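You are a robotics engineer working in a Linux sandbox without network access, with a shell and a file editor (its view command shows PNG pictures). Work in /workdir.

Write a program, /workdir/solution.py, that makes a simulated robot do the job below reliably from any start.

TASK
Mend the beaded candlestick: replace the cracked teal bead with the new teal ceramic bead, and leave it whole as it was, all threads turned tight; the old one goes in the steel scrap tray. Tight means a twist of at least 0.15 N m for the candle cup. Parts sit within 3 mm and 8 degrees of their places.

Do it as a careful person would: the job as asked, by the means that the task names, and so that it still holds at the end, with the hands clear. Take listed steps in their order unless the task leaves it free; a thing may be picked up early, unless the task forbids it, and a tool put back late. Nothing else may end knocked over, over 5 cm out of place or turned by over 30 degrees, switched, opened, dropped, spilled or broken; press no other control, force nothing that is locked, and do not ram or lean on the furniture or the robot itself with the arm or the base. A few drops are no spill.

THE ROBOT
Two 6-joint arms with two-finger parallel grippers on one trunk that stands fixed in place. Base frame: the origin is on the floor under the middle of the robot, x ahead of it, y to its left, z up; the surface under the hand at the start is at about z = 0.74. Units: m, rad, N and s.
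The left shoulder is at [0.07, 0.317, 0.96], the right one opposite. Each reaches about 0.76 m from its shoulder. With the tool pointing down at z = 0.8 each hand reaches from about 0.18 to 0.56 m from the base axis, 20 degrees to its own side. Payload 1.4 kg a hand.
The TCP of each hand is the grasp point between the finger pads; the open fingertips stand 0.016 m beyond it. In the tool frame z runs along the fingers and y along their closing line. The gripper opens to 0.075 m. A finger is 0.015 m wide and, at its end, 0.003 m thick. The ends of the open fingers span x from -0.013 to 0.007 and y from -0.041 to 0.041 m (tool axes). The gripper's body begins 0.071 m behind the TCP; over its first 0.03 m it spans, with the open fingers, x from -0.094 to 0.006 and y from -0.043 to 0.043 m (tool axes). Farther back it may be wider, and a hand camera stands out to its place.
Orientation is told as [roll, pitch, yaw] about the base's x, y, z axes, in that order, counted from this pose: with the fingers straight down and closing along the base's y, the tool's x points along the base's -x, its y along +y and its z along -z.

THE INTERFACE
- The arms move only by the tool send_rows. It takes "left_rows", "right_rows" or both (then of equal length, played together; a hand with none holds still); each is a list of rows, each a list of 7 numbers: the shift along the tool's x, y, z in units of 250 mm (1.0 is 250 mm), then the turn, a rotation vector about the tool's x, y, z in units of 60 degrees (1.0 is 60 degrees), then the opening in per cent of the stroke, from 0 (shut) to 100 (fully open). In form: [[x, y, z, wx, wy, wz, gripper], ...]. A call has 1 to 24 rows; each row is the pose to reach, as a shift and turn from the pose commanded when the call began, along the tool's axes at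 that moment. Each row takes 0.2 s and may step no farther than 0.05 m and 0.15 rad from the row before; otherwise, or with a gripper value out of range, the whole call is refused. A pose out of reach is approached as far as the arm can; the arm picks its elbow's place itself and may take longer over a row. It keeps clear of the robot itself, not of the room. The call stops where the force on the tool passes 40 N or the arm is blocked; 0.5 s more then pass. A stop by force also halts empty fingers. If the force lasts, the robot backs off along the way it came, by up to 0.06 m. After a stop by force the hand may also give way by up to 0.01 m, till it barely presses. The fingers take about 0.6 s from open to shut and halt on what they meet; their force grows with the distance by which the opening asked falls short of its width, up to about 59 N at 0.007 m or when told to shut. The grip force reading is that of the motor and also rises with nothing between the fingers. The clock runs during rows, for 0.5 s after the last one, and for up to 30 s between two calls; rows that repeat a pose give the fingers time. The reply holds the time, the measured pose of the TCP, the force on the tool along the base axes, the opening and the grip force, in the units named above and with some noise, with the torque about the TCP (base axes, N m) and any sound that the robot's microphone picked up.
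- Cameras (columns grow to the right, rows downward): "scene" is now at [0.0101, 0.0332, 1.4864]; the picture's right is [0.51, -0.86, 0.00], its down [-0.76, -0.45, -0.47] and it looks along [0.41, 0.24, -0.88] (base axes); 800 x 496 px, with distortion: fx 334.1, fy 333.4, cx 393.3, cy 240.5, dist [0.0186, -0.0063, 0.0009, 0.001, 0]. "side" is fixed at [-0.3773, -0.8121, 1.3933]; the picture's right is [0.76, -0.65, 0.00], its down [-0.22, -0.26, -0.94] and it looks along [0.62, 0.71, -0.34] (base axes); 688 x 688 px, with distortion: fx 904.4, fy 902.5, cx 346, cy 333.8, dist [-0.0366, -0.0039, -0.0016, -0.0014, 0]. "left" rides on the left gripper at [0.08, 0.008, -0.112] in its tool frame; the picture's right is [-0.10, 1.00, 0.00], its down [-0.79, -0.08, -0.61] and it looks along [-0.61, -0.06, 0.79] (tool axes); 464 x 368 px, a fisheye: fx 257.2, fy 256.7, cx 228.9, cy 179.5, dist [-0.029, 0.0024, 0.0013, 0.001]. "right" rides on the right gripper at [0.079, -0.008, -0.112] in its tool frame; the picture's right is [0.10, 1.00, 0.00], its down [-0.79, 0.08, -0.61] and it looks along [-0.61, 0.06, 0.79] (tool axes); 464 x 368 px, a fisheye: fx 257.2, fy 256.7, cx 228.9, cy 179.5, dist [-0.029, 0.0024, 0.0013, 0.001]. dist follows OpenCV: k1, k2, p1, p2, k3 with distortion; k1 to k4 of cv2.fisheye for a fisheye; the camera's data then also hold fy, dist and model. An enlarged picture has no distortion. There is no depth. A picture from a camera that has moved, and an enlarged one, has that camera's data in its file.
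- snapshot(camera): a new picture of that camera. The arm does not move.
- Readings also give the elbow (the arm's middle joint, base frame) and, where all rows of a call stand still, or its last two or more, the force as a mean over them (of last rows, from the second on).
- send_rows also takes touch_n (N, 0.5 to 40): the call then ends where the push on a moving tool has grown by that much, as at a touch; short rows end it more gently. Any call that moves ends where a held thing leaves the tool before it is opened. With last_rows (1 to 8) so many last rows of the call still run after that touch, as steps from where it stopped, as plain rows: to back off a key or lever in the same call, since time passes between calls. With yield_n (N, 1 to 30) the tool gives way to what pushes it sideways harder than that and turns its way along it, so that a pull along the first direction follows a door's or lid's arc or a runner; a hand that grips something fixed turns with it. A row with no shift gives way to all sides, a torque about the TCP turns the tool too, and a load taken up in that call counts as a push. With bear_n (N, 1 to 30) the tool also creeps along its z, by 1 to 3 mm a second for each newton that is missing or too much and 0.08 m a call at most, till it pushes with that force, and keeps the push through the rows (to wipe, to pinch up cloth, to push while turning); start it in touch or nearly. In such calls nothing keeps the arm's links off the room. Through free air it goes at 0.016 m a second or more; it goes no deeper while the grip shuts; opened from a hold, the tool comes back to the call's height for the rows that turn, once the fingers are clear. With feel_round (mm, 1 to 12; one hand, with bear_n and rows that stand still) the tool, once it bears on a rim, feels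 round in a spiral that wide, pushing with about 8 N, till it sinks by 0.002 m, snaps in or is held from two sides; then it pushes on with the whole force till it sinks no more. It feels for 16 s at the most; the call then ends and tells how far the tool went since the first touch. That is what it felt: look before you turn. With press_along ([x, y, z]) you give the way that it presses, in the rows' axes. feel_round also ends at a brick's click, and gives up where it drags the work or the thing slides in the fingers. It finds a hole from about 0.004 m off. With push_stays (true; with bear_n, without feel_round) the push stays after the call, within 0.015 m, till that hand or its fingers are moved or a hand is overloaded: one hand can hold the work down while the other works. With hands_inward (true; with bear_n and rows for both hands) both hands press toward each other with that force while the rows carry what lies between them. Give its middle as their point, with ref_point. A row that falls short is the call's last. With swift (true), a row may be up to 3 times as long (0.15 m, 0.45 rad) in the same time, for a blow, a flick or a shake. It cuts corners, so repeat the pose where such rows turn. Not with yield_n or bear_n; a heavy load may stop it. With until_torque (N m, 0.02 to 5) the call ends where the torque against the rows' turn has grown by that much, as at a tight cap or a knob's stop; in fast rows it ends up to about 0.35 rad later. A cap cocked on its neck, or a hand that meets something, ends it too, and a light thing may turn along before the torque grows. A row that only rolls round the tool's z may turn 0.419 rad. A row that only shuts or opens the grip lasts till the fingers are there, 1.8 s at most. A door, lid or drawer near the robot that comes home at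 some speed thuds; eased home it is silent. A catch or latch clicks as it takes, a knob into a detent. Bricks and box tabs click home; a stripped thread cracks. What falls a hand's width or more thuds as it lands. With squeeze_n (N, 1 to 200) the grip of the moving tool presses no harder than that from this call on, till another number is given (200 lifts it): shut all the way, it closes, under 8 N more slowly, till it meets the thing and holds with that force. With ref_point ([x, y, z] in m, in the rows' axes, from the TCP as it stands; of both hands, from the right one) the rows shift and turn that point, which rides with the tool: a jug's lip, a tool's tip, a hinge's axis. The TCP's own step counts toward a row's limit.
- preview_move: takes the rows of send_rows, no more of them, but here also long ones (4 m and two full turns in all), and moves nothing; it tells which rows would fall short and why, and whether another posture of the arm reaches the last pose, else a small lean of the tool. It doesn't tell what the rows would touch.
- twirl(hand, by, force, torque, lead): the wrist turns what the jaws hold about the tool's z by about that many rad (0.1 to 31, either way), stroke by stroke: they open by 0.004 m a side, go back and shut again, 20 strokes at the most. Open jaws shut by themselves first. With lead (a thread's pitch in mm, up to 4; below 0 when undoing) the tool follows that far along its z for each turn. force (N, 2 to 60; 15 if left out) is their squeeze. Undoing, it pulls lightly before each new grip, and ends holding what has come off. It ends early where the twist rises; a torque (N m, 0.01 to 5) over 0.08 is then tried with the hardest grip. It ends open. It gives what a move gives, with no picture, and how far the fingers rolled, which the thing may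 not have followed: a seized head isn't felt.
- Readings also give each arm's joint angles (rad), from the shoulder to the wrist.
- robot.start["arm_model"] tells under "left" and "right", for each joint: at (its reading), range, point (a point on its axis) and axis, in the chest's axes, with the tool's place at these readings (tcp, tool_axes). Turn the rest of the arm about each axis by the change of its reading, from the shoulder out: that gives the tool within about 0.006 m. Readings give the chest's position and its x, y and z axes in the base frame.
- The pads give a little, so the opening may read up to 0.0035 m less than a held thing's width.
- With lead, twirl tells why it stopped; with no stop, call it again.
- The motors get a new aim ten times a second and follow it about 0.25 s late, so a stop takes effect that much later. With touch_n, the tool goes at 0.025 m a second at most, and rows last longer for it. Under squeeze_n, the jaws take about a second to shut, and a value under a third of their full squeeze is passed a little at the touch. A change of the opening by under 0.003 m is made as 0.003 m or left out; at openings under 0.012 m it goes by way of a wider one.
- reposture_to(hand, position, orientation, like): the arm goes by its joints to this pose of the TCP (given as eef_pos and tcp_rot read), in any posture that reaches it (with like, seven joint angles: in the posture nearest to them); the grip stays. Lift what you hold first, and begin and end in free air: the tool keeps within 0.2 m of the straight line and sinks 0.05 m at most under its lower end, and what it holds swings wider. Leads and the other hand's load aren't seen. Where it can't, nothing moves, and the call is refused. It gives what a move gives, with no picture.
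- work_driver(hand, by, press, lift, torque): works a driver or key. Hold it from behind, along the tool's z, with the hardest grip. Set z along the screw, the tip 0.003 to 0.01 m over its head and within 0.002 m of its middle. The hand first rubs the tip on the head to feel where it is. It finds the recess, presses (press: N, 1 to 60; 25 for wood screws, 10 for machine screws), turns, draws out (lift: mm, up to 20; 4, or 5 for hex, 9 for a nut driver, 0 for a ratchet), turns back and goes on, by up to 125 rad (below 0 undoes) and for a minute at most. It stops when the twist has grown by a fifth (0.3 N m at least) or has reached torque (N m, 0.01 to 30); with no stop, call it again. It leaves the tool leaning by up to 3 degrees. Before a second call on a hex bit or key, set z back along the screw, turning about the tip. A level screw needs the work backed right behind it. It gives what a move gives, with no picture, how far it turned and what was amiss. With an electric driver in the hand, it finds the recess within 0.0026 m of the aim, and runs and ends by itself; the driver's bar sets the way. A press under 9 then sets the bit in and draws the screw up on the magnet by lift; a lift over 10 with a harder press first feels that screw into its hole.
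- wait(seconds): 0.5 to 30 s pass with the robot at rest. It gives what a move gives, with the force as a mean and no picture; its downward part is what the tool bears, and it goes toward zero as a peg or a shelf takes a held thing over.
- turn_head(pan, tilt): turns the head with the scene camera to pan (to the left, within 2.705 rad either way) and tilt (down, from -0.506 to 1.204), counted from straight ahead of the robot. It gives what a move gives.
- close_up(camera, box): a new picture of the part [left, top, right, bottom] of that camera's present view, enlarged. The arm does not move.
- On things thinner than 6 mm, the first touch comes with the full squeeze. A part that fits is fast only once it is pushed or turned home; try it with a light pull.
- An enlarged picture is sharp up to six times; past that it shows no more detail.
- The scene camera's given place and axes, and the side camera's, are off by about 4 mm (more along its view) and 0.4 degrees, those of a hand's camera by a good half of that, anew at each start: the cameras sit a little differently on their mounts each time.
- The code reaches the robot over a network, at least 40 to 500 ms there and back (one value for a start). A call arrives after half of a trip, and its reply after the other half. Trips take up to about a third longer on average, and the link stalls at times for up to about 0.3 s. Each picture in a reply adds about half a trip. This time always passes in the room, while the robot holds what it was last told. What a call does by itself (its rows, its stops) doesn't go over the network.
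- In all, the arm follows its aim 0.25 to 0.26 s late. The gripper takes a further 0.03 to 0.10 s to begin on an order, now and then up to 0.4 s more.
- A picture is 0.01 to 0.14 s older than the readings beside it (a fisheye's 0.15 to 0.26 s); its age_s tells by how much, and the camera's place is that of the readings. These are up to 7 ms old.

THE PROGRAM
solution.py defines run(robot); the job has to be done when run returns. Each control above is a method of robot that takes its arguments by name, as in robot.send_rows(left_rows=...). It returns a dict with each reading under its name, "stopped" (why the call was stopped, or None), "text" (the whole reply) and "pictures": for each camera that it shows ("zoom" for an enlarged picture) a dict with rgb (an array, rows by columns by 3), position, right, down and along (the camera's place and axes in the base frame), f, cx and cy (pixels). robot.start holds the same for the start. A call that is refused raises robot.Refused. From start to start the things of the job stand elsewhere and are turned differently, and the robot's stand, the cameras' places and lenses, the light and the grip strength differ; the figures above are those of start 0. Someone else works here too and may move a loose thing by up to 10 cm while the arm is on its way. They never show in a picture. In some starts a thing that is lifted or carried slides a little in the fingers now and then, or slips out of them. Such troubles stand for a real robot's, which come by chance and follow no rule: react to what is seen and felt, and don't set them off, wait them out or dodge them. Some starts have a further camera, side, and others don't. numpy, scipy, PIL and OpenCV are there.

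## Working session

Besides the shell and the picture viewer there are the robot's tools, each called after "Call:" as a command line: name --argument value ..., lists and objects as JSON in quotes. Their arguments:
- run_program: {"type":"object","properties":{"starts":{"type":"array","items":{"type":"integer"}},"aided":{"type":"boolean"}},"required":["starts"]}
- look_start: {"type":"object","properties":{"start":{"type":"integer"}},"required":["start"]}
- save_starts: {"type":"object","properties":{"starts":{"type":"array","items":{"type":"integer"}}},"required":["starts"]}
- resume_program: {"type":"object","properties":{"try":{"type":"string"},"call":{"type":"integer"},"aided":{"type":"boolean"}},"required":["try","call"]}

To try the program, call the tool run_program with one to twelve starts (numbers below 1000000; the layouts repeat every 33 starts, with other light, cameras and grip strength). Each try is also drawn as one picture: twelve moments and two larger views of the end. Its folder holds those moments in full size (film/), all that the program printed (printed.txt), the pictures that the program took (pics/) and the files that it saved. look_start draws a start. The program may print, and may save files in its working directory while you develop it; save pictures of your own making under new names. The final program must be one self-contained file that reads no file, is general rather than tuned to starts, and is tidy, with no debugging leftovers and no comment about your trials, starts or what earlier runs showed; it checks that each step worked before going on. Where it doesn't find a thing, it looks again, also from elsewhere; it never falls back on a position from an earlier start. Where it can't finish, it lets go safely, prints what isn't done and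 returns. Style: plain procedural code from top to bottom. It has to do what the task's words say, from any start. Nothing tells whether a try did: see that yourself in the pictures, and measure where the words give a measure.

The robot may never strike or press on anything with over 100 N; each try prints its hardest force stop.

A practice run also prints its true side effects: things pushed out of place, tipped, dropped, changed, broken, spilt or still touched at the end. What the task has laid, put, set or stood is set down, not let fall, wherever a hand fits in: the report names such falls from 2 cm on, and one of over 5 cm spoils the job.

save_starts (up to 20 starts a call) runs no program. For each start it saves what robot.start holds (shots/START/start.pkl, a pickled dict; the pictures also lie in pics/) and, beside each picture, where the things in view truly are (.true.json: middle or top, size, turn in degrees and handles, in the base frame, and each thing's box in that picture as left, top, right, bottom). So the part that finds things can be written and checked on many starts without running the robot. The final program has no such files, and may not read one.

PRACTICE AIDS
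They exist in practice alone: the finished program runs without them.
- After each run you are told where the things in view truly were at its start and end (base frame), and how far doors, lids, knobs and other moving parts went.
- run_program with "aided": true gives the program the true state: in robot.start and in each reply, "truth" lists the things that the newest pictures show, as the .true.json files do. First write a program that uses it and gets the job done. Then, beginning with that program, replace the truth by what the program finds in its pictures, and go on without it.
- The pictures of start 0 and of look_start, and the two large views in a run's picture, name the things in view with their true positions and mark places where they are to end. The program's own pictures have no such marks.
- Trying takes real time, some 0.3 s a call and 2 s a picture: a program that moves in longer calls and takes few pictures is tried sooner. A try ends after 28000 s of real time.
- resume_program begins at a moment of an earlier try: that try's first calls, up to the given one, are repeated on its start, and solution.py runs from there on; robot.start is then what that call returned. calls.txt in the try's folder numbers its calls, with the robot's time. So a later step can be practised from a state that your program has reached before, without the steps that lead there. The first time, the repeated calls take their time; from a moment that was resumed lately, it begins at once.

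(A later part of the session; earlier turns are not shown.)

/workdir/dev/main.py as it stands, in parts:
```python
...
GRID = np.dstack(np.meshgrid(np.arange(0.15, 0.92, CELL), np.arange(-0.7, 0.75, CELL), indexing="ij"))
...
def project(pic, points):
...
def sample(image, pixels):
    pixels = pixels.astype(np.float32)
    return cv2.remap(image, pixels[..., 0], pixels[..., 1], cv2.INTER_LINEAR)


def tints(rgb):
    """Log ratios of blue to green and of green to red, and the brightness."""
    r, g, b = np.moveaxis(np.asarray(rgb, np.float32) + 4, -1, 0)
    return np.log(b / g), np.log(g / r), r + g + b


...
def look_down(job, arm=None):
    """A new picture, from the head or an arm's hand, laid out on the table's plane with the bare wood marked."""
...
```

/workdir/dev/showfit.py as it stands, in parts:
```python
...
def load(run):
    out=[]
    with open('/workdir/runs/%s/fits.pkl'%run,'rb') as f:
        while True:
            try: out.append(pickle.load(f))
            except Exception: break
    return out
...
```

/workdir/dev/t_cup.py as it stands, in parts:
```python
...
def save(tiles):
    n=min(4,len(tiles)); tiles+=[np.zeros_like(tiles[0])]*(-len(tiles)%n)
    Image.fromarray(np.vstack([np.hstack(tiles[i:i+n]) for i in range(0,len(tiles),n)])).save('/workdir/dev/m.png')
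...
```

```bash
cd /workdir; grep -a -h "left the tool" runs/*/log.txt | cut -c1-260 | head -40
```

```text
    #267 t475 r p[378.9 -60.3 949.3] e[-43.   57.7   0.1] a15.8 y36 F[-2 -1  0] Tz0.06 g24.8/0  stopped in row 6 (right hand): the held thing left the tool; the commanded pose is now the measured one 
    #135 t249 l p[416.2 248.4 900.3] e[ -0.3  -0.5 -43.4] a0.0 y-8 F[ 0  0 -1] Tz0.02 g16.6/0  stopped in row 5 (left hand): the held thing left the tool; the commanded pose is now the measured one 
    #178 t386 r p[429.8  25.  905.2] e[143.9 400.8 -45.2] a48.7 y41 F[0 1 0] Tz-0.02 g0.0/11  stopped in row 6 (right hand): the held thing left the tool; the commanded pose is now the measured one 
    #150 t272 l p[289.9 143.6 934.5] e[ -0.1   0.2 -11.8] a0.1 y-35 F[-3  1 -1] Tz0.02 g30.3/0  stopped in row 9 (left hand): the held thing left the tool; the commanded pose is now the measured one 
    #371 t653 r p[375.8 -54.5 919.4] e[-38.3  48.8 -29.8] a16.9 y36 F[ 0 -1  1] Tz0.00 g14.6/0  stopped in row 5 (right hand): the held thing left the tool; the commanded pose is now the measured one 
    #268 t518 l p[396.   37.3 835.9] e[  37.4   10.9 -113.3] a33.9 y-38 F[-1  1  1] Tz0.00 g1.5/0  stopped in row 4 (left hand): the held thing left the tool; the commanded pose is now the measured one 
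  TEXT ["left joints allow a turn about the tool's z of: [2.094, -2.094]", 'stopped in row 4 (left hand): the held thing left the tool; the commanded pose is now the measured one']
    #619 t1271 r p[376.7 -44.6 903.2] e[-73.4 146.6 -46. ] a8.3 y36 F[5 4 1] Tz0.00 g4.6/0  stopped in row 7 (right hand): the held thing left the tool; the commanded pose is now the measured one 
  TEXT ["right joints allow a turn about the tool's z of: [2.094, -2.094]", 'stopped in row 7 (right hand): the held thing left the tool; the commanded pose is now the measured one']
    #1187 t2523 l p[385.  -15.8 847.7] e[  26.4  -42.2 -101.5] a33.6 y-43 F[ 3 -2  0] Tz0.01 g0.0/0  stopped in row 5 (left hand): the held thing left the tool; the commanded pose is now the measured one 
  TEXT ["left joints allow a turn about the tool's z of: [2.094, -2.094]", 'stopped in row 5 (left hand): the held thing left the tool; the commanded pose is now the measured one']
    #1391 t2962 l p[384.  -14.4 851.1] e[ 25.4 -40.9 -98.1] a34.1 y-43 F[-3  3 -1] Tz0.02 g1.0/0  stopped in row 5 (left hand): the held thing left the tool; the commanded pose is now the measured one 
  TEXT ["left joints allow a turn about the tool's z of: [2.094, -2.094]", 'stopped in row 5 (left hand): the held thing left the tool; the commanded pose is now the measured one']
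    #245 t493 l p[265.3 178.9 857.6] e[-136.1   29.5  -78. ] a0.1 y-100 F[ 1 -2  0] Tz0.01 g21.2/0  stopped in row 5 (left hand): the held thing left the tool; the commanded pose is now the measured one 
  TEXT ["left joints allow a turn about the tool's z of: [0.873, -3.491]", 'stopped in row 5 (left hand): the held thing left the tool; the commanded pose is now the measured one']
    #151 t268 l p[423.1 169.1 941.4] e[ 1.5 -2.6 -3.8] a0.5 y-20 F[-3  2 -1] Tz0.00 g0.0/0  stopped in row 9 (left hand): the held thing left the tool; the commanded pose is now the measured one 
    #286 t470 l p[361.3  79.  861.8] e[-43.  -56.9 -88.4] a0.1 y-57 F[ 2 -1 -1] Tz-0.03 g0.0/41  stopped in row 5 (left hand): the held thing left the tool; the commanded pose is now the measured one 
  TEXT ["left joints allow a turn about the tool's z of: [1.745, -2.443]", 'stopped in row 5 (left hand): the held thing left the tool; the commanded pose is now the measured one']
    #146 t278 l p[409.8 248.  888.5] e[ -0.6  -0.6 -55.5] a0.1 y-8 F[1 0 0] Tz0.06 g5.6/54  stopped in row 6 (left hand): the held thing left the tool; the commanded pose is now the measured one 
  TEXT ["left joints allow a turn about the tool's z of: [2.094, -2.094]", 'stopped in row 6 (left hand): the held thing left the tool; the commanded pose is now the measured one']
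    #182 t343 l p[253.9 330.6 891.1] e[-156.5   82.9  -39.2] a0.1 y78 F[-1  0 -1] Tz0.01 g16.3/0  stopped in row 7 (left hand): the held thing left the tool; the commanded pose is now the measured one ['heard: thud']
  TEXT ["left joints allow a turn about the tool's z of: [3.316, -0.873]", 'heard: thud', 'stopped in row 7 (left hand): the held thing left the tool; the commanded pose is now the measured one']
    #164 t338 l p[337.4 182.2 870.1] e[-102.5  -91.2  -61.4] a0.1 y-22 F[-2  1 -1] Tz0.01 g15.7/0  stopped in row 6 (left hand): the held thing left the tool; the commanded pose is now the measured one 
  TEXT ["left joints allow a turn about the tool's z of: [2.094, -2.094]", 'stopped in row 6 (left hand): the held thing left the tool; the commanded pose is now the measured one']
```

```bash
cd /workdir; cat runs/029_start65/printed.txt; grep -a -n -E "==|MISHAP|spot |STUCK" runs/029_start65/log.txt | cut -c1-200 | head -40; ls runs/029_start65; grep -a -n -B8 -A3 "MISHAP" runs/029_start57/log.txt | cut -c1-400
```

```text
The left hand could not get clear: there is no room to set the red part down.
Not done, because there is no room to set the red part down: the cracked bead is not in the tray, the candlestick is not rebuilt with the new bead, the cup is not tight.
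14:spot stick [445.1 116.1 736.1] 0.56 0.72 3
15:spot tray [ 492.2 -199.5  740. ] 90.0 1.00
18:spot new [324. 154. 740.] 1 [320.8 152.  739. ]
19:== shift stick [445. 116. 740.] [345.  50. 740.]
54:== take off cup
187:== set cup left [330. -55. 741.] [-0.52  0.  ]
196:== take off white
209:== set white left [465.  65. 741.] [-0.93  0.  ]
218:== take off red
234:!! STUCK there is no room to set the red part down
calls.txt
film
film.png
fits.pkl
log.txt
map5.png
pics
printed.txt
solution.py
611-      TRUE teal ceramic bead [0.502 0.256 0.814] tilt 0 yaw 135.0
612-      TRUE brass spacer hi [0.503 0.255 0.836] tilt 0 yaw -141.0
613-      TRUE red melon bead [0.503 0.255 0.853] tilt 0 yaw -138.0
614-      TRUE white ceramic bead [0.504 0.255 0.874] tilt 0 yaw -135.0
615-      TRUE candle cup [0.503 0.256 0.902] tilt 0 yaw -127.0
616-whole [503.3 254.5 742. ] [ 0.34 -0.1 ] 0.64
617-    #348 t692 l p[ 138.3  532.6 1028.5] e[-11.7   2.6  27.6] a3.6 y-0 F[1 2 2] Tz-0.04 g74.8/0   
618-  TEXT ["left joints allow a turn about the tool's z of: [0.873, -3.491]"]
619:!! MISHAP the hand fell short of its aim
620-    #349 t693 l p[ 149.2  529.3 1000.9] e[-0.8 -0.7  0.1] a0.4 y-1 F[0 0 1] Tz0.01 g74.8/0   
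621-survey real 1062 cpu 25
622-spot stick [499.2 250.8 738.4] 0.55 0.64 4
```

View /workdir/runs/029_start65/film.png

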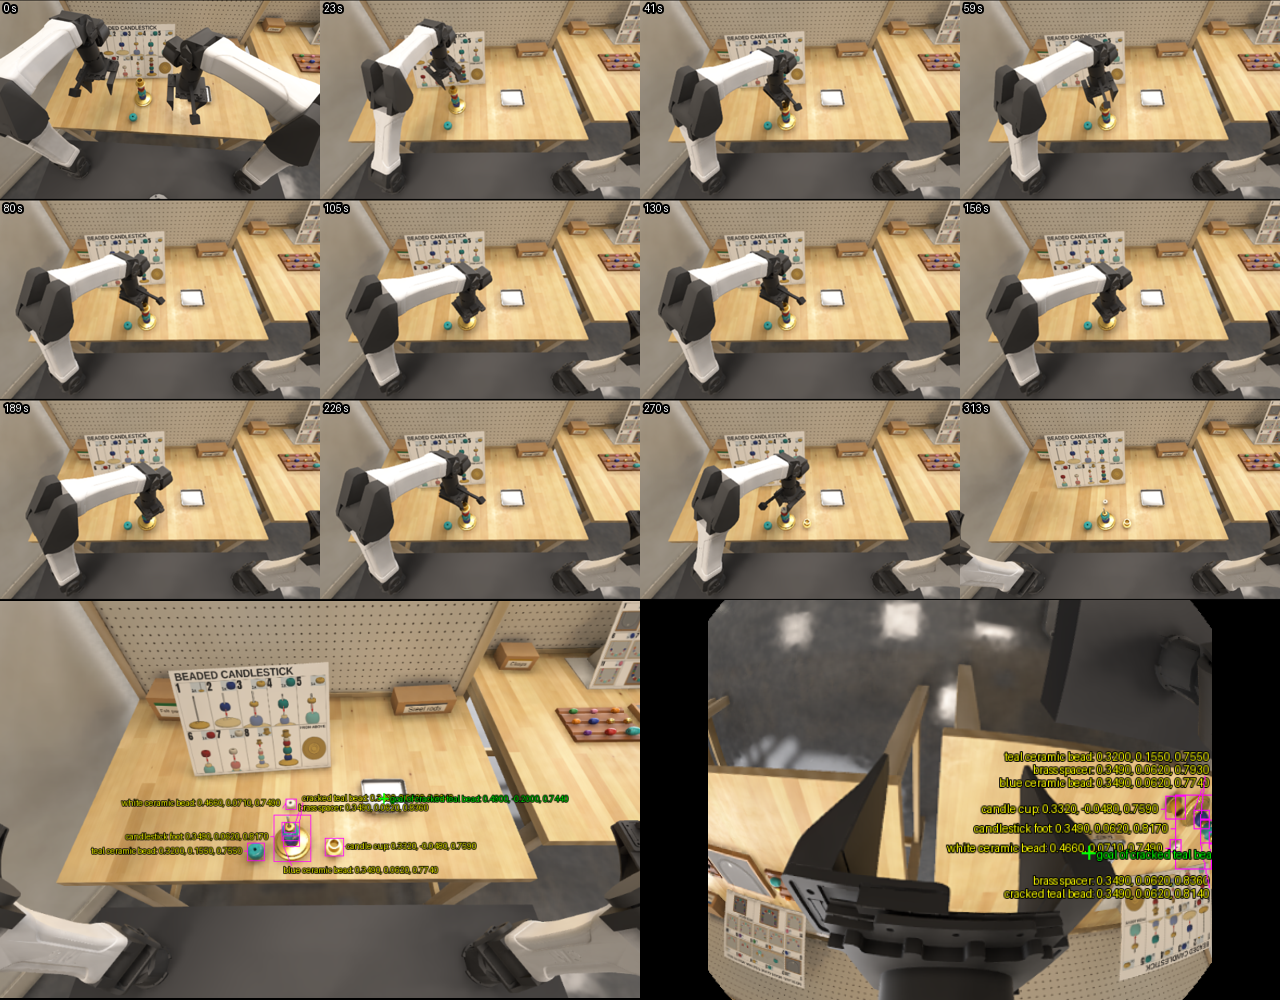

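View /workdir/runs/029_start65/map5.png

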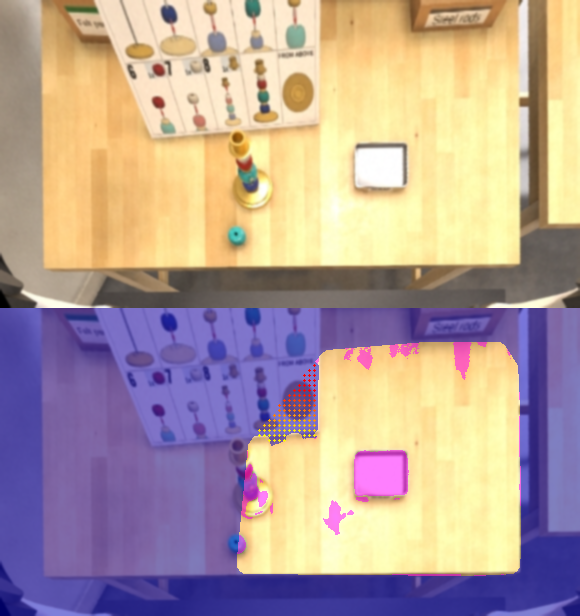

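```bash
cd /workdir; ls runs/029_start65/pics | head -5; cat dev/t_survey.py | head -60; ls dev; ls runs | wc -l; du -sh runs
```

```text
000_left.json
000_left.png
000_right.json
000_right.png
000_scene.json
import sys,glob,json,types,numpy as np,cv2
sys.path.insert(0,'/workdir/dev')
import main as M, dbg
from PIL import Image
def first_pic(run):
    f=sorted([f for f in glob.glob(run+'/pics/*_scene.png') if '/000_' not in f])[0]
    p=json.load(open(f[:-3]+'json')); p={k:(np.array(v) if k in('position','right','down','along') else v) for k,v in p.items()}
    p['rgb']=np.array(Image.open(f).convert('RGB')); return p
runs=sys.argv[1:]
tiles=[]
for run in runs:
    p=first_pic(run)
    job=types.SimpleNamespace(table=.74,moved_at=0,now={'t':9})
    M.call=lambda job,c,**k:{'pictures':{'scene':p}}; M.wait_till_still=lambda job:None
    v=M.look_down(job); M.map_bench(job,v); M.spot_tray(job,v)
    o=np.ascontiguousarray(dbg.N['map']); cv2.putText(o,run.split('/')[-1],(5,300),0,.6,(255,255,255),1); tiles.append(cv2.resize(o,None,fx=.8,fy=.8,interpolation=cv2.INTER_AREA))
n=4; tiles+=[np.zeros_like(tiles[0])]*(-len(tiles)%n)
Image.fromarray(np.vstack([np.hstack(tiles[i:i+n]) for i in range(0,len(tiles),n)])).save('/workdir/dev/m.png')
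P1.pkl
__pycache__
bad.py
build.sh
c.png
cal.pkl
cal2.pkl
core.py
dbg.py
e1.py
e10.py
e11.py
e12.py
e2.py
e3.py
e4.py
e5.py
e6.py
e7.py
e8.py
e9.py
ed.py
fit2.pkl
fit4.pkl
fit6.pkl
hdr.py
lib0.py
m.png
m0.png
m1.png
m2.png
main.py
mont.py
rests.pkl
shapes.py
showbest.py
showfit.py
showrest.py
slides.py
src
src_v1
src_v2
src_v3
src_v4
st3.pkl
st4.pkl
summ.py
summ.txt
summ2.py
t1.py
t10.py
t11.py
t12.py
t13.py
t14.py
t15.py
t16.py
t17.py
t2.py
t3.py
t4.py
t4b.py
t5.py
t6.py
t7.py
t8.py
t9.py
t_abs.py
t_abs2.py
t_cand.py
t_cand_truth.py
t_cup.py
t_diff.py
t_rest.py
t_rests.py
t_stretch.py
t_survey.py
vis.py
x_prev.py
x_survey.py
87
3.1G	runs
```

```bash
cd /workdir; cat > dev/t_wood.py <<'E'
import sys,glob,json,types,numpy as np,cv2
sys.path.insert(0,'/workdir/dev')
import main as M, dbg
from PIL import Image
def first_pic(run):
    f=sorted([f for f in glob.glob(run+'/pics/*_scene.png') if '/000_' not in f])[0]
    p=json.load(open(f[:-3]+'json')); p={k:(np.array(v) if k in('position','right','down','along') else v) for k,v in p.items()}
    p['rgb']=np.array(Image.open(f).convert('RGB')); return p
def view(run):
    p=first_pic(run)
    job=types.SimpleNamespace(table=.74,moved_at=0,now={'t':9})
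    M.call=lambda job,c,**k:{'pictures':{'scene':p}}; M.wait_till_still=lambda job:None
    return job,M.look_down(job)
if __name__=='__main__':
    job,v=view(sys.argv[1]); b,g,l=M.tints(v.top)
    f=lambda a,lo,hi: cv2.applyColorMap(np.uint8(np.clip((a-lo)/(hi-lo),0,1)*255),cv2.COLORMAP_JET)[...,::-1]
    o=np.r_[np.c_[v.top[::-1,::-1].transpose(0,2,1),np.dstack([v.wood*255]*3).astype(np.uint8)[::-1,::-1].transpose(0,2,1)].transpose(0,2,1),np.hstack([f(b,-1,0.2)[::-1,::-1],f(g,-.5,.1)[::-1,::-1]])]
    Image.fromarray(o).save('/workdir/dev/m.png')
    for y in (-.4,-.2,0,.2,.3,.4,.5,.6):
        i,j=int((.38-.15)/.0025),int((y+.7)/.0025); print(y,v.top[i,j],'%.2f %.2f %.2f'%(b[i,j],g[i,j],v.light[i,j]))
E
python3 dev/t_wood.py runs/029_start65
```

```text
-0.4 [254 245 171] -0.35 -0.04 1.03
-0.2 [255 255 197] -0.25 0.00 1.09
0 [255 248 176] -0.34 -0.03 1.05
0.2 [253 196 119] -0.49 -0.25 0.88
0.3 [255 216 144] -0.40 -0.16 0.95
0.4 [245 194 123] -0.44 -0.23 0.87
0.5 [227 170 100] -0.51 -0.28 0.77
0.6 [254 208 135] -0.42 -0.20 0.92
```

View /workdir/dev/m.png

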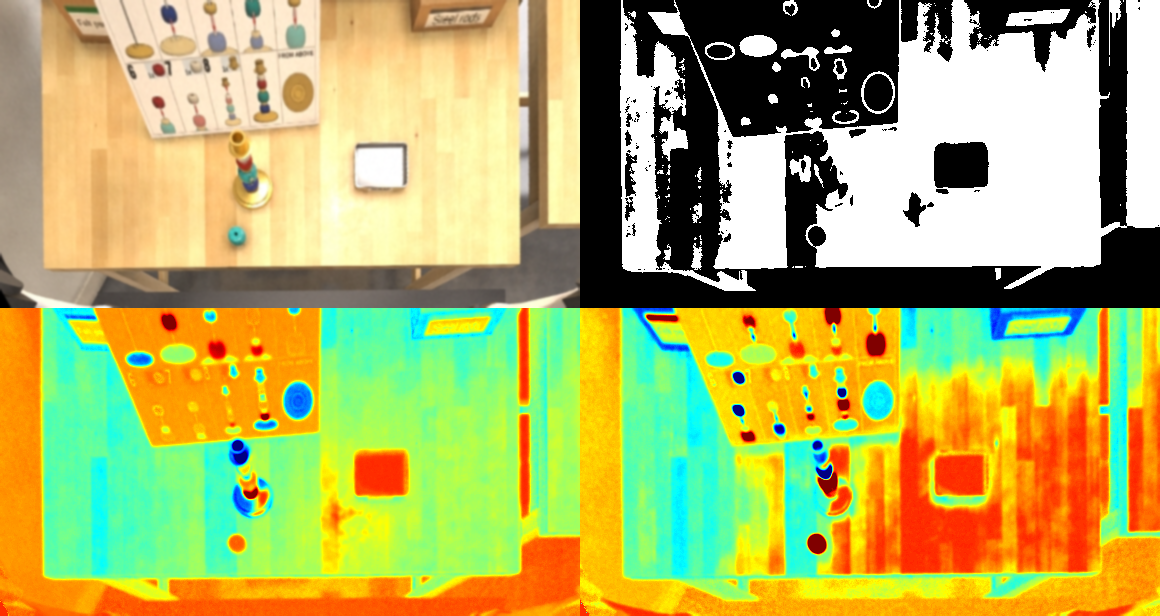

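```bash
cd /workdir; cat > dev/t_tint.py <<'E'
import sys,glob,json,numpy as np,cv2
sys.path.insert(0,'/workdir/dev')
import main as M
from PIL import Image
def load(f):
    p=json.load(open(f[:-3]+'json')); p={k:(np.array(v) if k in('position','right','down','along') else v) for k,v in p.items()}
    p['rgb']=np.array(Image.open(f).convert('RGB')); return p
def files():
    seen={}
    for run in sorted(glob.glob('/workdir/runs/*')):
        fs=sorted([f for f in glob.glob(run+'/pics/*_scene.png') if '/000_' not in f])
        if fs: seen[int(run.split('start')[1])]=fs[0]
    return seen
if __name__=='__main__':
    rows=[]
    fl=files() if len(sys.argv)<2 else {int(s):glob.glob(f'/workdir/shots/{s}/pics/*scene.png')[0] for s in sys.argv[1:]}
    for s,f in sorted(fl.items()):
        p=load(f); top=cv2.GaussianBlur(M.sample(p['rgb'],M.project(p,np.dstack([M.GRID,np.full(M.GRID.shape[:2],.74)]))),(0,0),1.0)
        b,g,l=M.tints(top); core=(np.abs(M.GRID-[.42,0])<[.15,.4]).all(2)&(b<-.2)&(l>150); core&=l>.6*np.percentile(l[core],90)
        un=core&(top[...,0]<250)
        rows.append((np.median(l[core]),'%3d clip %.2f gclip %.2f light %3.0f green %s blue %s | unclipped g %.2f b %.2f'%(s,(top[...,0][core]>=250).mean(),(top[...,1][core]>=250).mean(),np.median(l[core]),np.round(np.percentile(g[core],[5,50,95]),2),np.round(np.percentile(b[core],[5,50,95]),2),np.median(g[un]),np.median(b[un]))))
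    for r in sorted(rows): print(r[1])
E
python3 dev/t_tint.py
```

```text
 30 clip 0.00 gclip 0.00 light 498 green [-0.21 -0.14 -0.11] blue [-0.47 -0.31 -0.26] | unclipped g -0.14 b -0.31
  0 clip 0.00 gclip 0.00 light 515 green [-0.22 -0.15 -0.12] blue [-0.46 -0.32 -0.27] | unclipped g -0.15 b -0.32
 43 clip 0.00 gclip 0.00 light 535 green [-0.24 -0.18 -0.14] blue [-0.48 -0.36 -0.29] | unclipped g -0.18 b -0.36
 12 clip 0.00 gclip 0.00 light 539 green [-0.25 -0.19 -0.14] blue [-0.51 -0.38 -0.3 ] | unclipped g -0.19 b -0.38
  2 clip 0.00 gclip 0.00 light 551 green [-0.23 -0.16 -0.13] blue [-0.48 -0.35 -0.28] | unclipped g -0.16 b -0.35
 62 clip 0.00 gclip 0.00 light 554 green [-0.22 -0.14 -0.11] blue [-0.49 -0.34 -0.28] | unclipped g -0.14 b -0.34
  1 clip 0.00 gclip 0.00 light 555 green [-0.24 -0.16 -0.13] blue [-0.5  -0.35 -0.29] | unclipped g -0.16 b -0.35
  6 clip 0.00 gclip 0.00 light 555 green [-0.26 -0.19 -0.13] blue [-0.48 -0.36 -0.28] | unclipped g -0.19 b -0.36
  5 clip 0.00 gclip 0.00 light 556 green [-0.25 -0.17 -0.13] blue [-0.5  -0.35 -0.29] | unclipped g -0.17 b -0.35
 11 clip 0.00 gclip 0.00 light 558 green [-0.24 -0.17 -0.13] blue [-0.48 -0.35 -0.28] | unclipped g -0.17 b -0.35
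  8 clip 0.00 gclip 0.00 light 559 green [-0.21 -0.15 -0.12] blue [-0.43 -0.3  -0.23] | unclipped g -0.15 b -0.30
 52 clip 0.00 gclip 0.00 light 559 green [-0.27 -0.2  -0.17] blue [-0.5  -0.35 -0.29] | unclipped g -0.20 b -0.35
  9 clip 0.08 gclip 0.00 light 565 green [-0.25 -0.2  -0.14] blue [-0.49 -0.37 -0.3 ] | unclipped g -0.20 b -0.38
 16 clip 0.03 gclip 0.00 light 569 green [-0.22 -0.16 -0.11] blue [-0.51 -0.38 -0.28] | unclipped g -0.16 b -0.39
 57 clip 0.00 gclip 0.00 light 570 green [-0.21 -0.15 -0.11] blue [-0.46 -0.33 -0.25] | unclipped g -0.15 b -0.33
 27 clip 0.00 gclip 0.00 light 571 green [-0.21 -0.14 -0.09] blue [-0.44 -0.33 -0.25] | unclipped g -0.14 b -0.33
  3 clip 0.00 gclip 0.00 light 577 green [-0.22 -0.15 -0.12] blue [-0.47 -0.34 -0.27] | unclipped g -0.15 b -0.34
 23 clip 0.00 gclip 0.00 light 577 green [-0.23 -0.15 -0.11] blue [-0.47 -0.33 -0.28] | unclipped g -0.15 b -0.33
 55 clip 0.02 gclip 0.00 light 578 green [-0.21 -0.15 -0.11] blue [-0.46 -0.33 -0.26] | unclipped g -0.15 b -0.33
 48 clip 0.00 gclip 0.00 light 579 green [-0.2  -0.12 -0.09] blue [-0.45 -0.31 -0.25] | unclipped g -0.12 b -0.31
 54 clip 0.00 gclip 0.00 light 580 green [-0.21 -0.14 -0.1 ] blue [-0.46 -0.32 -0.26] | unclipped g -0.14 b -0.32
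  4 clip 0.00 gclip 0.00 light 583 green [-0.21 -0.13 -0.1 ] blue [-0.45 -0.31 -0.25] | unclipped g -0.13 b -0.31
 18 clip 0.01 gclip 0.00 light 583 green [-0.18 -0.13 -0.09] blue [-0.46 -0.34 -0.28] | unclipped g -0.13 b -0.34
 13 clip 0.02 gclip 0.00 light 594 green [-0.22 -0.15 -0.12] blue [-0.49 -0.35 -0.29] | unclipped g -0.15 b -0.35
 25 clip 0.61 gclip 0.00 light 598 green [-0.27 -0.21 -0.09] blue [-0.53 -0.42 -0.33] | unclipped g -0.24 b -0.45
 17 clip 0.12 gclip 0.00 light 601 green [-0.22 -0.16 -0.13] blue [-0.48 -0.34 -0.28] | unclipped g -0.16 b -0.34
 14 clip 0.12 gclip 0.00 light 611 green [-0.2  -0.14 -0.1 ] blue [-0.42 -0.3  -0.24] | unclipped g -0.14 b -0.31
 59 clip 0.33 gclip 0.00 light 613 green [-0.25 -0.16 -0.11] blue [-0.48 -0.34 -0.26] | unclipped g -0.18 b -0.37
 64 clip 0.09 gclip 0.00 light 618 green [-0.19 -0.12 -0.07] blue [-0.42 -0.31 -0.24] | unclipped g -0.13 b -0.31
 53 clip 0.11 gclip 0.00 light 626 green [-0.18 -0.11 -0.08] blue [-0.42 -0.28 -0.23] | unclipped g -0.12 b -0.29
 15 clip 0.58 gclip 0.00 light 637 green [-0.23 -0.14 -0.08] blue [-0.48 -0.33 -0.28] | unclipped g -0.19 b -0.39
 10 clip 0.56 gclip 0.01 light 642 green [-0.2  -0.12 -0.04] blue [-0.45 -0.32 -0.24] | unclipped g -0.15 b -0.36
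 50 clip 0.53 gclip 0.00 light 642 green [-0.21 -0.12 -0.07] blue [-0.47 -0.32 -0.26] | unclipped g -0.17 b -0.38
  7 clip 0.67 gclip 0.03 light 644 green [-0.22 -0.13 -0.04] blue [-0.45 -0.33 -0.26] | unclipped g -0.18 b -0.39
 28 clip 0.70 gclip 0.00 light 654 green [-0.25 -0.13 -0.06] blue [-0.44 -0.29 -0.23] | unclipped g -0.21 b -0.37
 65 clip 0.88 gclip 0.21 light 659 green [-0.25 -0.08  0.  ] blue [-0.48 -0.36 -0.26] | unclipped g -0.22 b -0.45
```

Call:
save_starts --starts '[900,901,902,903,904,905,906,907,908,909,910,911,912,913,914,915,916,917,918,919]'

```text
shots/900: start.pkl, pics/000_scene.true.json, pics/000_right.true.json, pics/000_left.true.json, pics/000_side.true.json
shots/901: start.pkl, pics/000_scene.true.json, pics/000_right.true.json, pics/000_left.true.json, pics/000_side.true.json
shots/902: start.pkl, pics/000_scene.true.json, pics/000_right.true.json, pics/000_left.true.json, pics/000_side.true.json
shots/903: start.pkl, pics/000_scene.true.json, pics/000_right.true.json, pics/000_left.true.json, pics/000_side.true.json
shots/904: start.pkl, pics/000_scene.true.json, pics/000_right.true.json, pics/000_left.true.json, pics/000_side.true.json
shots/905: start.pkl, pics/000_scene.true.json, pics/000_right.true.json, pics/000_left.true.json, pics/000_side.true.json
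shots/906: start.pkl, pics/000_scene.true.json, pics/000_right.true.json, pics/000_left.true.json, pics/000_side.true.json
shots/907: start.pkl, pics/000_scene.true.json, pics/000_right.true.json, pics/000_left.true.json, pics/000_side.true.json
shots/908: start.pkl, pics/000_scene.true.json, pics/000_right.true.json, pics/000_left.true.json, pics/000_side.true.json
shots/909: start.pkl, pics/000_scene.true.json, pics/000_right.true.json, pics/000_left.true.json, pics/000_side.true.json
shots/910: start.pkl, pics/000_scene.true.json, pics/000_right.true.json, pics/000_left.true.json, pics/000_side.true.json
shots/911: start.pkl, pics/000_scene.true.json, pics/000_right.true.json, pics/000_left.true.json, pics/000_side.true.json
shots/912: start.pkl, pics/000_scene.true.json, pics/000_right.true.json, pics/000_left.true.json, pics/000_side.true.json
shots/913: start.pkl, pics/000_scene.true.json, pics/000_right.true.json, pics/000_left.true.json, pics/000_side.true.json
shots/914: start.pkl, pics/000_scene.true.json, pics/000_right.true.json, pics/000_left.true.json, pics/000_side.true.json
shots/915: start.pkl, pics/000_scene.true.json, pics/000_right.true.json, pics/000_left.true.json, pics/000_side.true.json
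shots/916: start.pkl, pics/000_scene.true.json, pics/000_right.true.json, pics/000_left.true.json, pics/000_side.true.json
shots/917: start.pkl, pics/000_scene.true.json, pics/000_right.true.json, pics/000_left.true.json, pics/000_side.true.json
shots/918: start.pkl, pics/000_scene.true.json, pics/000_right.true.json, pics/000_left.true.json, pics/000_side.true.json
shots/919: start.pkl, pics/000_scene.true.json, pics/000_right.true.json, pics/000_left.true.json, pics/000_side.true.json
```

Call:
save_starts --starts '[920,921,922,923,924,925,926,927,928,929,930,931,932,933,934,935,936,937,938,939]'

```text
shots/920: start.pkl, pics/000_scene.true.json, pics/000_right.true.json, pics/000_left.true.json, pics/000_side.true.json
shots/921: start.pkl, pics/000_scene.true.json, pics/000_right.true.json, pics/000_left.true.json, pics/000_side.true.json
shots/922: start.pkl, pics/000_scene.true.json, pics/000_right.true.json, pics/000_left.true.json, pics/000_side.true.json
shots/923: start.pkl, pics/000_scene.true.json, pics/000_right.true.json, pics/000_left.true.json, pics/000_side.true.json
shots/924: start.pkl, pics/000_scene.true.json, pics/000_right.true.json, pics/000_left.true.json, pics/000_side.true.json
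shots/925: start.pkl, pics/000_scene.true.json, pics/000_right.true.json, pics/000_left.true.json, pics/000_side.true.json
shots/926: start.pkl, pics/000_scene.true.json, pics/000_right.true.json, pics/000_left.true.json, pics/000_side.true.json
shots/927: start.pkl, pics/000_scene.true.json, pics/000_right.true.json, pics/000_left.true.json, pics/000_side.true.json
shots/928: start.pkl, pics/000_scene.true.json, pics/000_right.true.json, pics/000_left.true.json, pics/000_side.true.json
shots/929: start.pkl, pics/000_scene.true.json, pics/000_right.true.json, pics/000_left.true.json, pics/000_side.true.json
shots/930: start.pkl, pics/000_scene.true.json, pics/000_right.true.json, pics/000_left.true.json, pics/000_side.true.json
shots/931: start.pkl, pics/000_scene.true.json, pics/000_right.true.json, pics/000_left.true.json, pics/000_side.true.json
shots/932: start.pkl, pics/000_scene.true.json, pics/000_right.true.json, pics/000_left.true.json, pics/000_side.true.json
shots/933: start.pkl, pics/000_scene.true.json, pics/000_right.true.json, pics/000_left.true.json, pics/000_side.true.json
shots/934: start.pkl, pics/000_scene.true.json, pics/000_right.true.json, pics/000_left.true.json, pics/000_side.true.json
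shots/935: start.pkl, pics/000_scene.true.json, pics/000_right.true.json, pics/000_left.true.json, pics/000_side.true.json
shots/936: start.pkl, pics/000_scene.true.json, pics/000_right.true.json, pics/000_left.true.json, pics/000_side.true.json
shots/937: start.pkl, pics/000_scene.true.json, pics/000_right.true.json, pics/000_left.true.json, pics/000_side.true.json
shots/938: start.pkl, pics/000_scene.true.json, pics/000_right.true.json, pics/000_left.true.json, pics/000_side.true.json
shots/939: start.pkl, pics/000_scene.true.json, pics/000_right.true.json, pics/000_left.true.json, pics/000_side.true.json
```

Call:
save_starts --starts '[940,941,942,943,944,945,946,947,948,949,950,951,952,953,954,955,956,957,958,959]'

```text
shots/940: start.pkl, pics/000_scene.true.json, pics/000_right.true.json, pics/000_left.true.json, pics/000_side.true.json
shots/941: start.pkl, pics/000_scene.true.json, pics/000_right.true.json, pics/000_left.true.json, pics/000_side.true.json
shots/942: start.pkl, pics/000_scene.true.json, pics/000_right.true.json, pics/000_left.true.json, pics/000_side.true.json
shots/943: start.pkl, pics/000_scene.true.json, pics/000_right.true.json, pics/000_left.true.json, pics/000_side.true.json
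shots/944: start.pkl, pics/000_scene.true.json, pics/000_right.true.json, pics/000_left.true.json, pics/000_side.true.json
shots/945: start.pkl, pics/000_scene.true.json, pics/000_right.true.json, pics/000_left.true.json, pics/000_side.true.json
shots/946: start.pkl, pics/000_scene.true.json, pics/000_right.true.json, pics/000_left.true.json, pics/000_side.true.json
shots/947: start.pkl, pics/000_scene.true.json, pics/000_right.true.json, pics/000_left.true.json, pics/000_side.true.json
shots/948: start.pkl, pics/000_scene.true.json, pics/000_right.true.json, pics/000_left.true.json, pics/000_side.true.json
shots/949: start.pkl, pics/000_scene.true.json, pics/000_right.true.json, pics/000_left.true.json, pics/000_side.true.json
shots/950: start.pkl, pics/000_scene.true.json, pics/000_right.true.json, pics/000_left.true.json, pics/000_side.true.json
shots/951: start.pkl, pics/000_scene.true.json, pics/000_right.true.json, pics/000_left.true.json, pics/000_side.true.json
shots/952: start.pkl, pics/000_scene.true.json, pics/000_right.true.json, pics/000_left.true.json, pics/000_side.true.json
shots/953: start.pkl, pics/000_scene.true.json, pics/000_right.true.json, pics/000_left.true.json, pics/000_side.true.json
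shots/954: start.pkl, pics/000_scene.true.json, pics/000_right.true.json, pics/000_left.true.json, pics/000_side.true.json
shots/955: start.pkl, pics/000_scene.true.json, pics/000_right.true.json, pics/000_left.true.json, pics/000_side.true.json
shots/956: start.pkl, pics/000_scene.true.json, pics/000_right.true.json, pics/000_left.true.json, pics/000_side.true.json
shots/957: start.pkl, pics/000_scene.true.json, pics/000_right.true.json, pics/000_left.true.json, pics/000_side.true.json
shots/958: start.pkl, pics/000_scene.true.json, pics/000_right.true.json, pics/000_left.true.json, pics/000_side.true.json
shots/959: start.pkl, pics/000_scene.true.json, pics/000_right.true.json, pics/000_left.true.json, pics/000_side.true.json
```

Call:
save_starts --starts '[960,961,962,963,964,965,966,967,968,969,970,971,972,973,974,975,976,977,978,979]'

```text
shots/960: start.pkl, pics/000_scene.true.json, pics/000_right.true.json, pics/000_left.true.json, pics/000_side.true.json
shots/961: start.pkl, pics/000_scene.true.json, pics/000_right.true.json, pics/000_left.true.json, pics/000_side.true.json
shots/962: start.pkl, pics/000_scene.true.json, pics/000_right.true.json, pics/000_left.true.json, pics/000_side.true.json
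shots/963: start.pkl, pics/000_scene.true.json, pics/000_right.true.json, pics/000_left.true.json, pics/000_side.true.json
shots/964: start.pkl, pics/000_scene.true.json, pics/000_right.true.json, pics/000_left.true.json, pics/000_side.true.json
shots/965: start.pkl, pics/000_scene.true.json, pics/000_right.true.json, pics/000_left.true.json, pics/000_side.true.json
shots/966: start.pkl, pics/000_scene.true.json, pics/000_right.true.json, pics/000_left.true.json, pics/000_side.true.json
shots/967: start.pkl, pics/000_scene.true.json, pics/000_right.true.json, pics/000_left.true.json, pics/000_side.true.json
shots/968: start.pkl, pics/000_scene.true.json, pics/000_right.true.json, pics/000_left.true.json, pics/000_side.true.json
shots/969: start.pkl, pics/000_scene.true.json, pics/000_right.true.json, pics/000_left.true.json, pics/000_side.true.json
shots/970: start.pkl, pics/000_scene.true.json, pics/000_right.true.json, pics/000_left.true.json, pics/000_side.true.json
shots/971: start.pkl, pics/000_scene.true.json, pics/000_right.true.json, pics/000_left.true.json, pics/000_side.true.json
shots/972: start.pkl, pics/000_scene.true.json, pics/000_right.true.json, pics/000_left.true.json, pics/000_side.true.json
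shots/973: start.pkl, pics/000_scene.true.json, pics/000_right.true.json, pics/000_left.true.json, pics/000_side.true.json
shots/974: start.pkl, pics/000_scene.true.json, pics/000_right.true.json, pics/000_left.true.json, pics/000_side.true.json
shots/975: start.pkl, pics/000_scene.true.json, pics/000_right.true.json, pics/000_left.true.json, pics/000_side.true.json
shots/976: start.pkl, pics/000_scene.true.json, pics/000_right.true.json, pics/000_left.true.json, pics/000_side.true.json
shots/977: start.pkl, pics/000_scene.true.json, pics/000_right.true.json, pics/000_left.true.json, pics/000_side.true.json
shots/978: start.pkl, pics/000_scene.true.json, pics/000_right.true.json, pics/000_left.true.json, pics/000_side.true.json
shots/979: start.pkl, pics/000_scene.true.json, pics/000_right.true.json, pics/000_left.true.json, pics/000_side.true.json
```

```bash
cd /workdir; python3 dev/t_tint.py $(ls shots) > /tmp/tint.txt; wc -l /tmp/tint.txt; head -8 /tmp/tint.txt; echo; tail -16 /tmp/tint.txt
```

```text
113 /tmp/tint.txt
934 clip 0.00 gclip 0.00 light 408 green [-0.26 -0.21 -0.17] blue [-0.46 -0.32 -0.24] | unclipped g -0.21 b -0.32
978 clip 0.00 gclip 0.00 light 450 green [-0.23 -0.16 -0.13] blue [-0.51 -0.36 -0.29] | unclipped g -0.16 b -0.36
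942 clip 0.00 gclip 0.00 light 461 green [-0.24 -0.18 -0.14] blue [-0.49 -0.36 -0.29] | unclipped g -0.18 b -0.36
932 clip 0.00 gclip 0.00 light 462 green [-0.26 -0.2  -0.16] blue [-0.53 -0.39 -0.29] | unclipped g -0.20 b -0.39
921 clip 0.00 gclip 0.00 light 482 green [-0.19 -0.12 -0.08] blue [-0.47 -0.32 -0.25] | unclipped g -0.12 b -0.32
974 clip 0.00 gclip 0.00 light 482 green [-0.23 -0.16 -0.13] blue [-0.48 -0.34 -0.29] | unclipped g -0.16 b -0.34
965 clip 0.00 gclip 0.00 light 483 green [-0.2  -0.14 -0.1 ] blue [-0.45 -0.32 -0.23] | unclipped g -0.14 b -0.32
973 clip 0.00 gclip 0.00 light 484 green [-0.2  -0.14 -0.1 ] blue [-0.52 -0.34 -0.26] | unclipped g -0.14 b -0.34

 13 clip 0.00 gclip 0.00 light 579 green [-0.21 -0.15 -0.12] blue [-0.45 -0.35 -0.27] | unclipped g -0.15 b -0.35
953 clip 0.16 gclip 0.00 light 583 green [-0.26 -0.19 -0.16] blue [-0.5  -0.36 -0.31] | unclipped g -0.20 b -0.37
  7 clip 0.33 gclip 0.00 light 586 green [-0.22 -0.17 -0.11] blue [-0.46 -0.34 -0.26] | unclipped g -0.17 b -0.36
947 clip 0.01 gclip 0.00 light 587 green [-0.2  -0.14 -0.11] blue [-0.46 -0.32 -0.28] | unclipped g -0.14 b -0.33
926 clip 0.25 gclip 0.00 light 589 green [-0.23 -0.17 -0.11] blue [-0.48 -0.35 -0.29] | unclipped g -0.18 b -0.37
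912 clip 0.08 gclip 0.00 light 592 green [-0.22 -0.14 -0.1 ] blue [-0.48 -0.34 -0.28] | unclipped g -0.15 b -0.35
 15 clip 0.32 gclip 0.00 light 599 green [-0.23 -0.16 -0.11] blue [-0.48 -0.34 -0.28] | unclipped g -0.17 b -0.36
908 clip 0.33 gclip 0.00 light 600 green [-0.22 -0.16 -0.11] blue [-0.48 -0.34 -0.28] | unclipped g -0.17 b -0.38
967 clip 0.12 gclip 0.00 light 604 green [-0.17 -0.11 -0.07] blue [-0.44 -0.32 -0.23] | unclipped g -0.12 b -0.32
935 clip 0.35 gclip 0.00 light 605 green [-0.2  -0.14 -0.08] blue [-0.46 -0.34 -0.27] | unclipped g -0.16 b -0.37
954 clip 0.37 gclip 0.00 light 607 green [-0.23 -0.15 -0.11] blue [-0.48 -0.34 -0.28] | unclipped g -0.17 b -0.37
 10 clip 0.30 gclip 0.00 light 616 green [-0.2  -0.14 -0.08] blue [-0.46 -0.33 -0.24] | unclipped g -0.15 b -0.34
 28 clip 0.54 gclip 0.00 light 626 green [-0.24 -0.17 -0.08] blue [-0.44 -0.3  -0.24] | unclipped g -0.19 b -0.33
957 clip 0.84 gclip 0.03 light 641 green [-0.25 -0.13 -0.03] blue [-0.51 -0.37 -0.3 ] | unclipped g -0.24 b -0.50
958 clip 0.76 gclip 0.01 light 646 green [-0.24 -0.12 -0.04] blue [-0.5  -0.35 -0.29] | unclipped g -0.20 b -0.42
924 clip 0.63 gclip 0.05 light 651 green [-0.19 -0.1  -0.02] blue [-0.46 -0.33 -0.26] | unclipped g -0.13 b -0.36
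```

```bash
cd /workdir; sed -n '596,621p' runs/029_start57/log.txt | grep -a -v TRUE | cut -c1-250; grep -a -h -E "^    #" runs/029_*/log.txt | grep -a -v -E "bear_n|until_torque|stopped|squeeze" | awk '{for(i=1;i<=NF;i++) if($i ~ /^a[0-9.]+$/){a=substr($i,2)+0; if(a>1.5) print}}' | cut -c1-140 | head -40
```

```text
whole [426.9 261.8 740.6] [-0.06 -0.15] 0.64
    #337 t669 l p[426.5 261.4 929.6] e[-0.2  0.   0.9] a0.1 y40 F[4 0 0] Tz-0.02 g74.6/0   
whole [426.8 261.5 740.9] [-0.18 -0.14] 0.64
    #339 t671 l p[426.5 261.1 916.9] e[ 0.1 -0.1 -0. ] a0.4 y40 F[ 0 -1  1] Tz0.01 g74.6/0   
    #340 t673 l p[426.1 261.3 916.1] e[-0.4  0.2 -0.8] a0.4 y40 F[-4  0  0] Tz0.01 g28.4/44 {'squeeze_n': 50}  
    #341 t675 l p[430.6 264.5 928.3] e[ 4.5  3.2 -7.8] a1.2 y40 F[  1   0 -13] Tz0.00 g28.4/45   
    #342 t677 l p[505.5 250.  926.7] e[1.6 0.5 0.6] a1.0 y40 F[ -6   1 -14] Tz-0.02 g28.4/45   
    #343 t679 l p[503.1 250.  918.8] e[-0.8  0.5  2.7] a0.4 y40 F[ 9  0 -2] Tz0.02 g28.4/44   
    #344 t681 l p[504.3 251.9 916.1] e[-4.  -0.9  7.8] a1.2 y40 F[3 2 5] Tz0.02 g28.4/44   
    #345 t682 l p[503.1 248.6 913.8] e[-1.3 -3.3 -2.3] a0.6 y40 F[1 0 0] Tz0.00 g74.8/0   
    #346 t684 l p[520.1 247.8 954.2] e[16.3 -1.7 -1.9] a4.0 y40 F[-6  0 -3] Tz-0.03 g74.8/0   
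  TEXT ["left joints allow a turn about the tool's z of: [2.793, -1.222]"]
whole [503.3 254.5 742. ] [ 0.34 -0.1 ] 0.64
    #348 t692 l p[ 138.3  532.6 1028.5] e[-11.7   2.6  27.6] a3.6 y-0 F[1 2 2] Tz-0.04 g74.8/0   
  TEXT ["left joints allow a turn about the tool's z of: [0.873, -3.491]"]
!! MISHAP the hand fell short of its aim
    #349 t693 l p[ 149.2  529.3 1000.9] e[-0.8 -0.7  0.1] a0.4 y-1 F[0 0 1] Tz0.01 g74.8/0   
survey real 1062 cpu 25
    #442 t731 l p[430.6 147.3 915.2] e[-8.3  2.7  8.7] a1.6 y3 F[-2  1 31] Tz-0.08 g28.4/54   
    #443 t733 l p[435.8 136.2 910.3] e[  5.3 -11.   -4.9] a2.0 y3 F[-1 -4 21] Tz-0.12 g74.2/0   
    #444 t734 l p[436.  149.3 941.2] e[  2.    4.  -11.8] a1.6 y3 F[-5  1 -2] Tz-0.02 g74.9/0   
    #363 t614 l p[480.7 242.  913.1] e[-0.1 -2.2  8.4] a1.7 y81 F[-4  2  1] Tz0.05 g28.6/53   
    #14 t30 l p[539.2 263.7 928.1] e[-4.6 -0.4 -8.7] a1.8 y-3 F[ -6   0 -13] Tz0.02 g28.7/55   
    #17 t36 l p[433.2 230.3 916.6] e[ 5.5 -0.2  8.5] a2.3 y-3 F[-2  2  8] Tz-0.05 g28.7/55   
    #363 t615 l p[426.4 228.9 926.5] e[-6.   0.7 -9.4] a1.8 y-11 F[  0   0 -15] Tz0.08 g28.3/55   
    #366 t621 l p[539.7 264.4 915.4] e[ 2.1 -0.4  8.9] a1.6 y-11 F[5 1 8] Tz0.14 g28.3/55   
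    #7 t19 l p[515.3 245.1 958.3] e[16.7 -2.1  2.3] a4.1 y82 F[-6  0 -2] Tz-0.01 g75.0/0   
    #11 t28 l p[498.2 250.  930.1] e[-7.9  0.6 -1. ] a1.6 y82 F[-1  0  0] Tz-0.01 g75.0/0   
    #19 t43 l p[436.  259.2 920.6] e[-4.1 -4.9  8.3] a1.7 y82 F[-1  1  6] Tz0.02 g28.2/40   
    #346 t684 l p[520.1 247.8 954.2] e[16.3 -1.7 -1.9] a4.0 y40 F[-6  0 -3] Tz-0.03 g74.8/0   
    #348 t692 l p[ 138.3  532.6 1028.5] e[-11.7   2.6  27.6] a3.6 y-0 F[1 2 2] Tz-0.04 g74.8/0   
    #162 t329 l p[446.1 261.4 948.6] e[-0.1 -0.  -0.8] a2.0 y-17 F[ 7 -1  1] Tz-0.01 g41.2/33   
```

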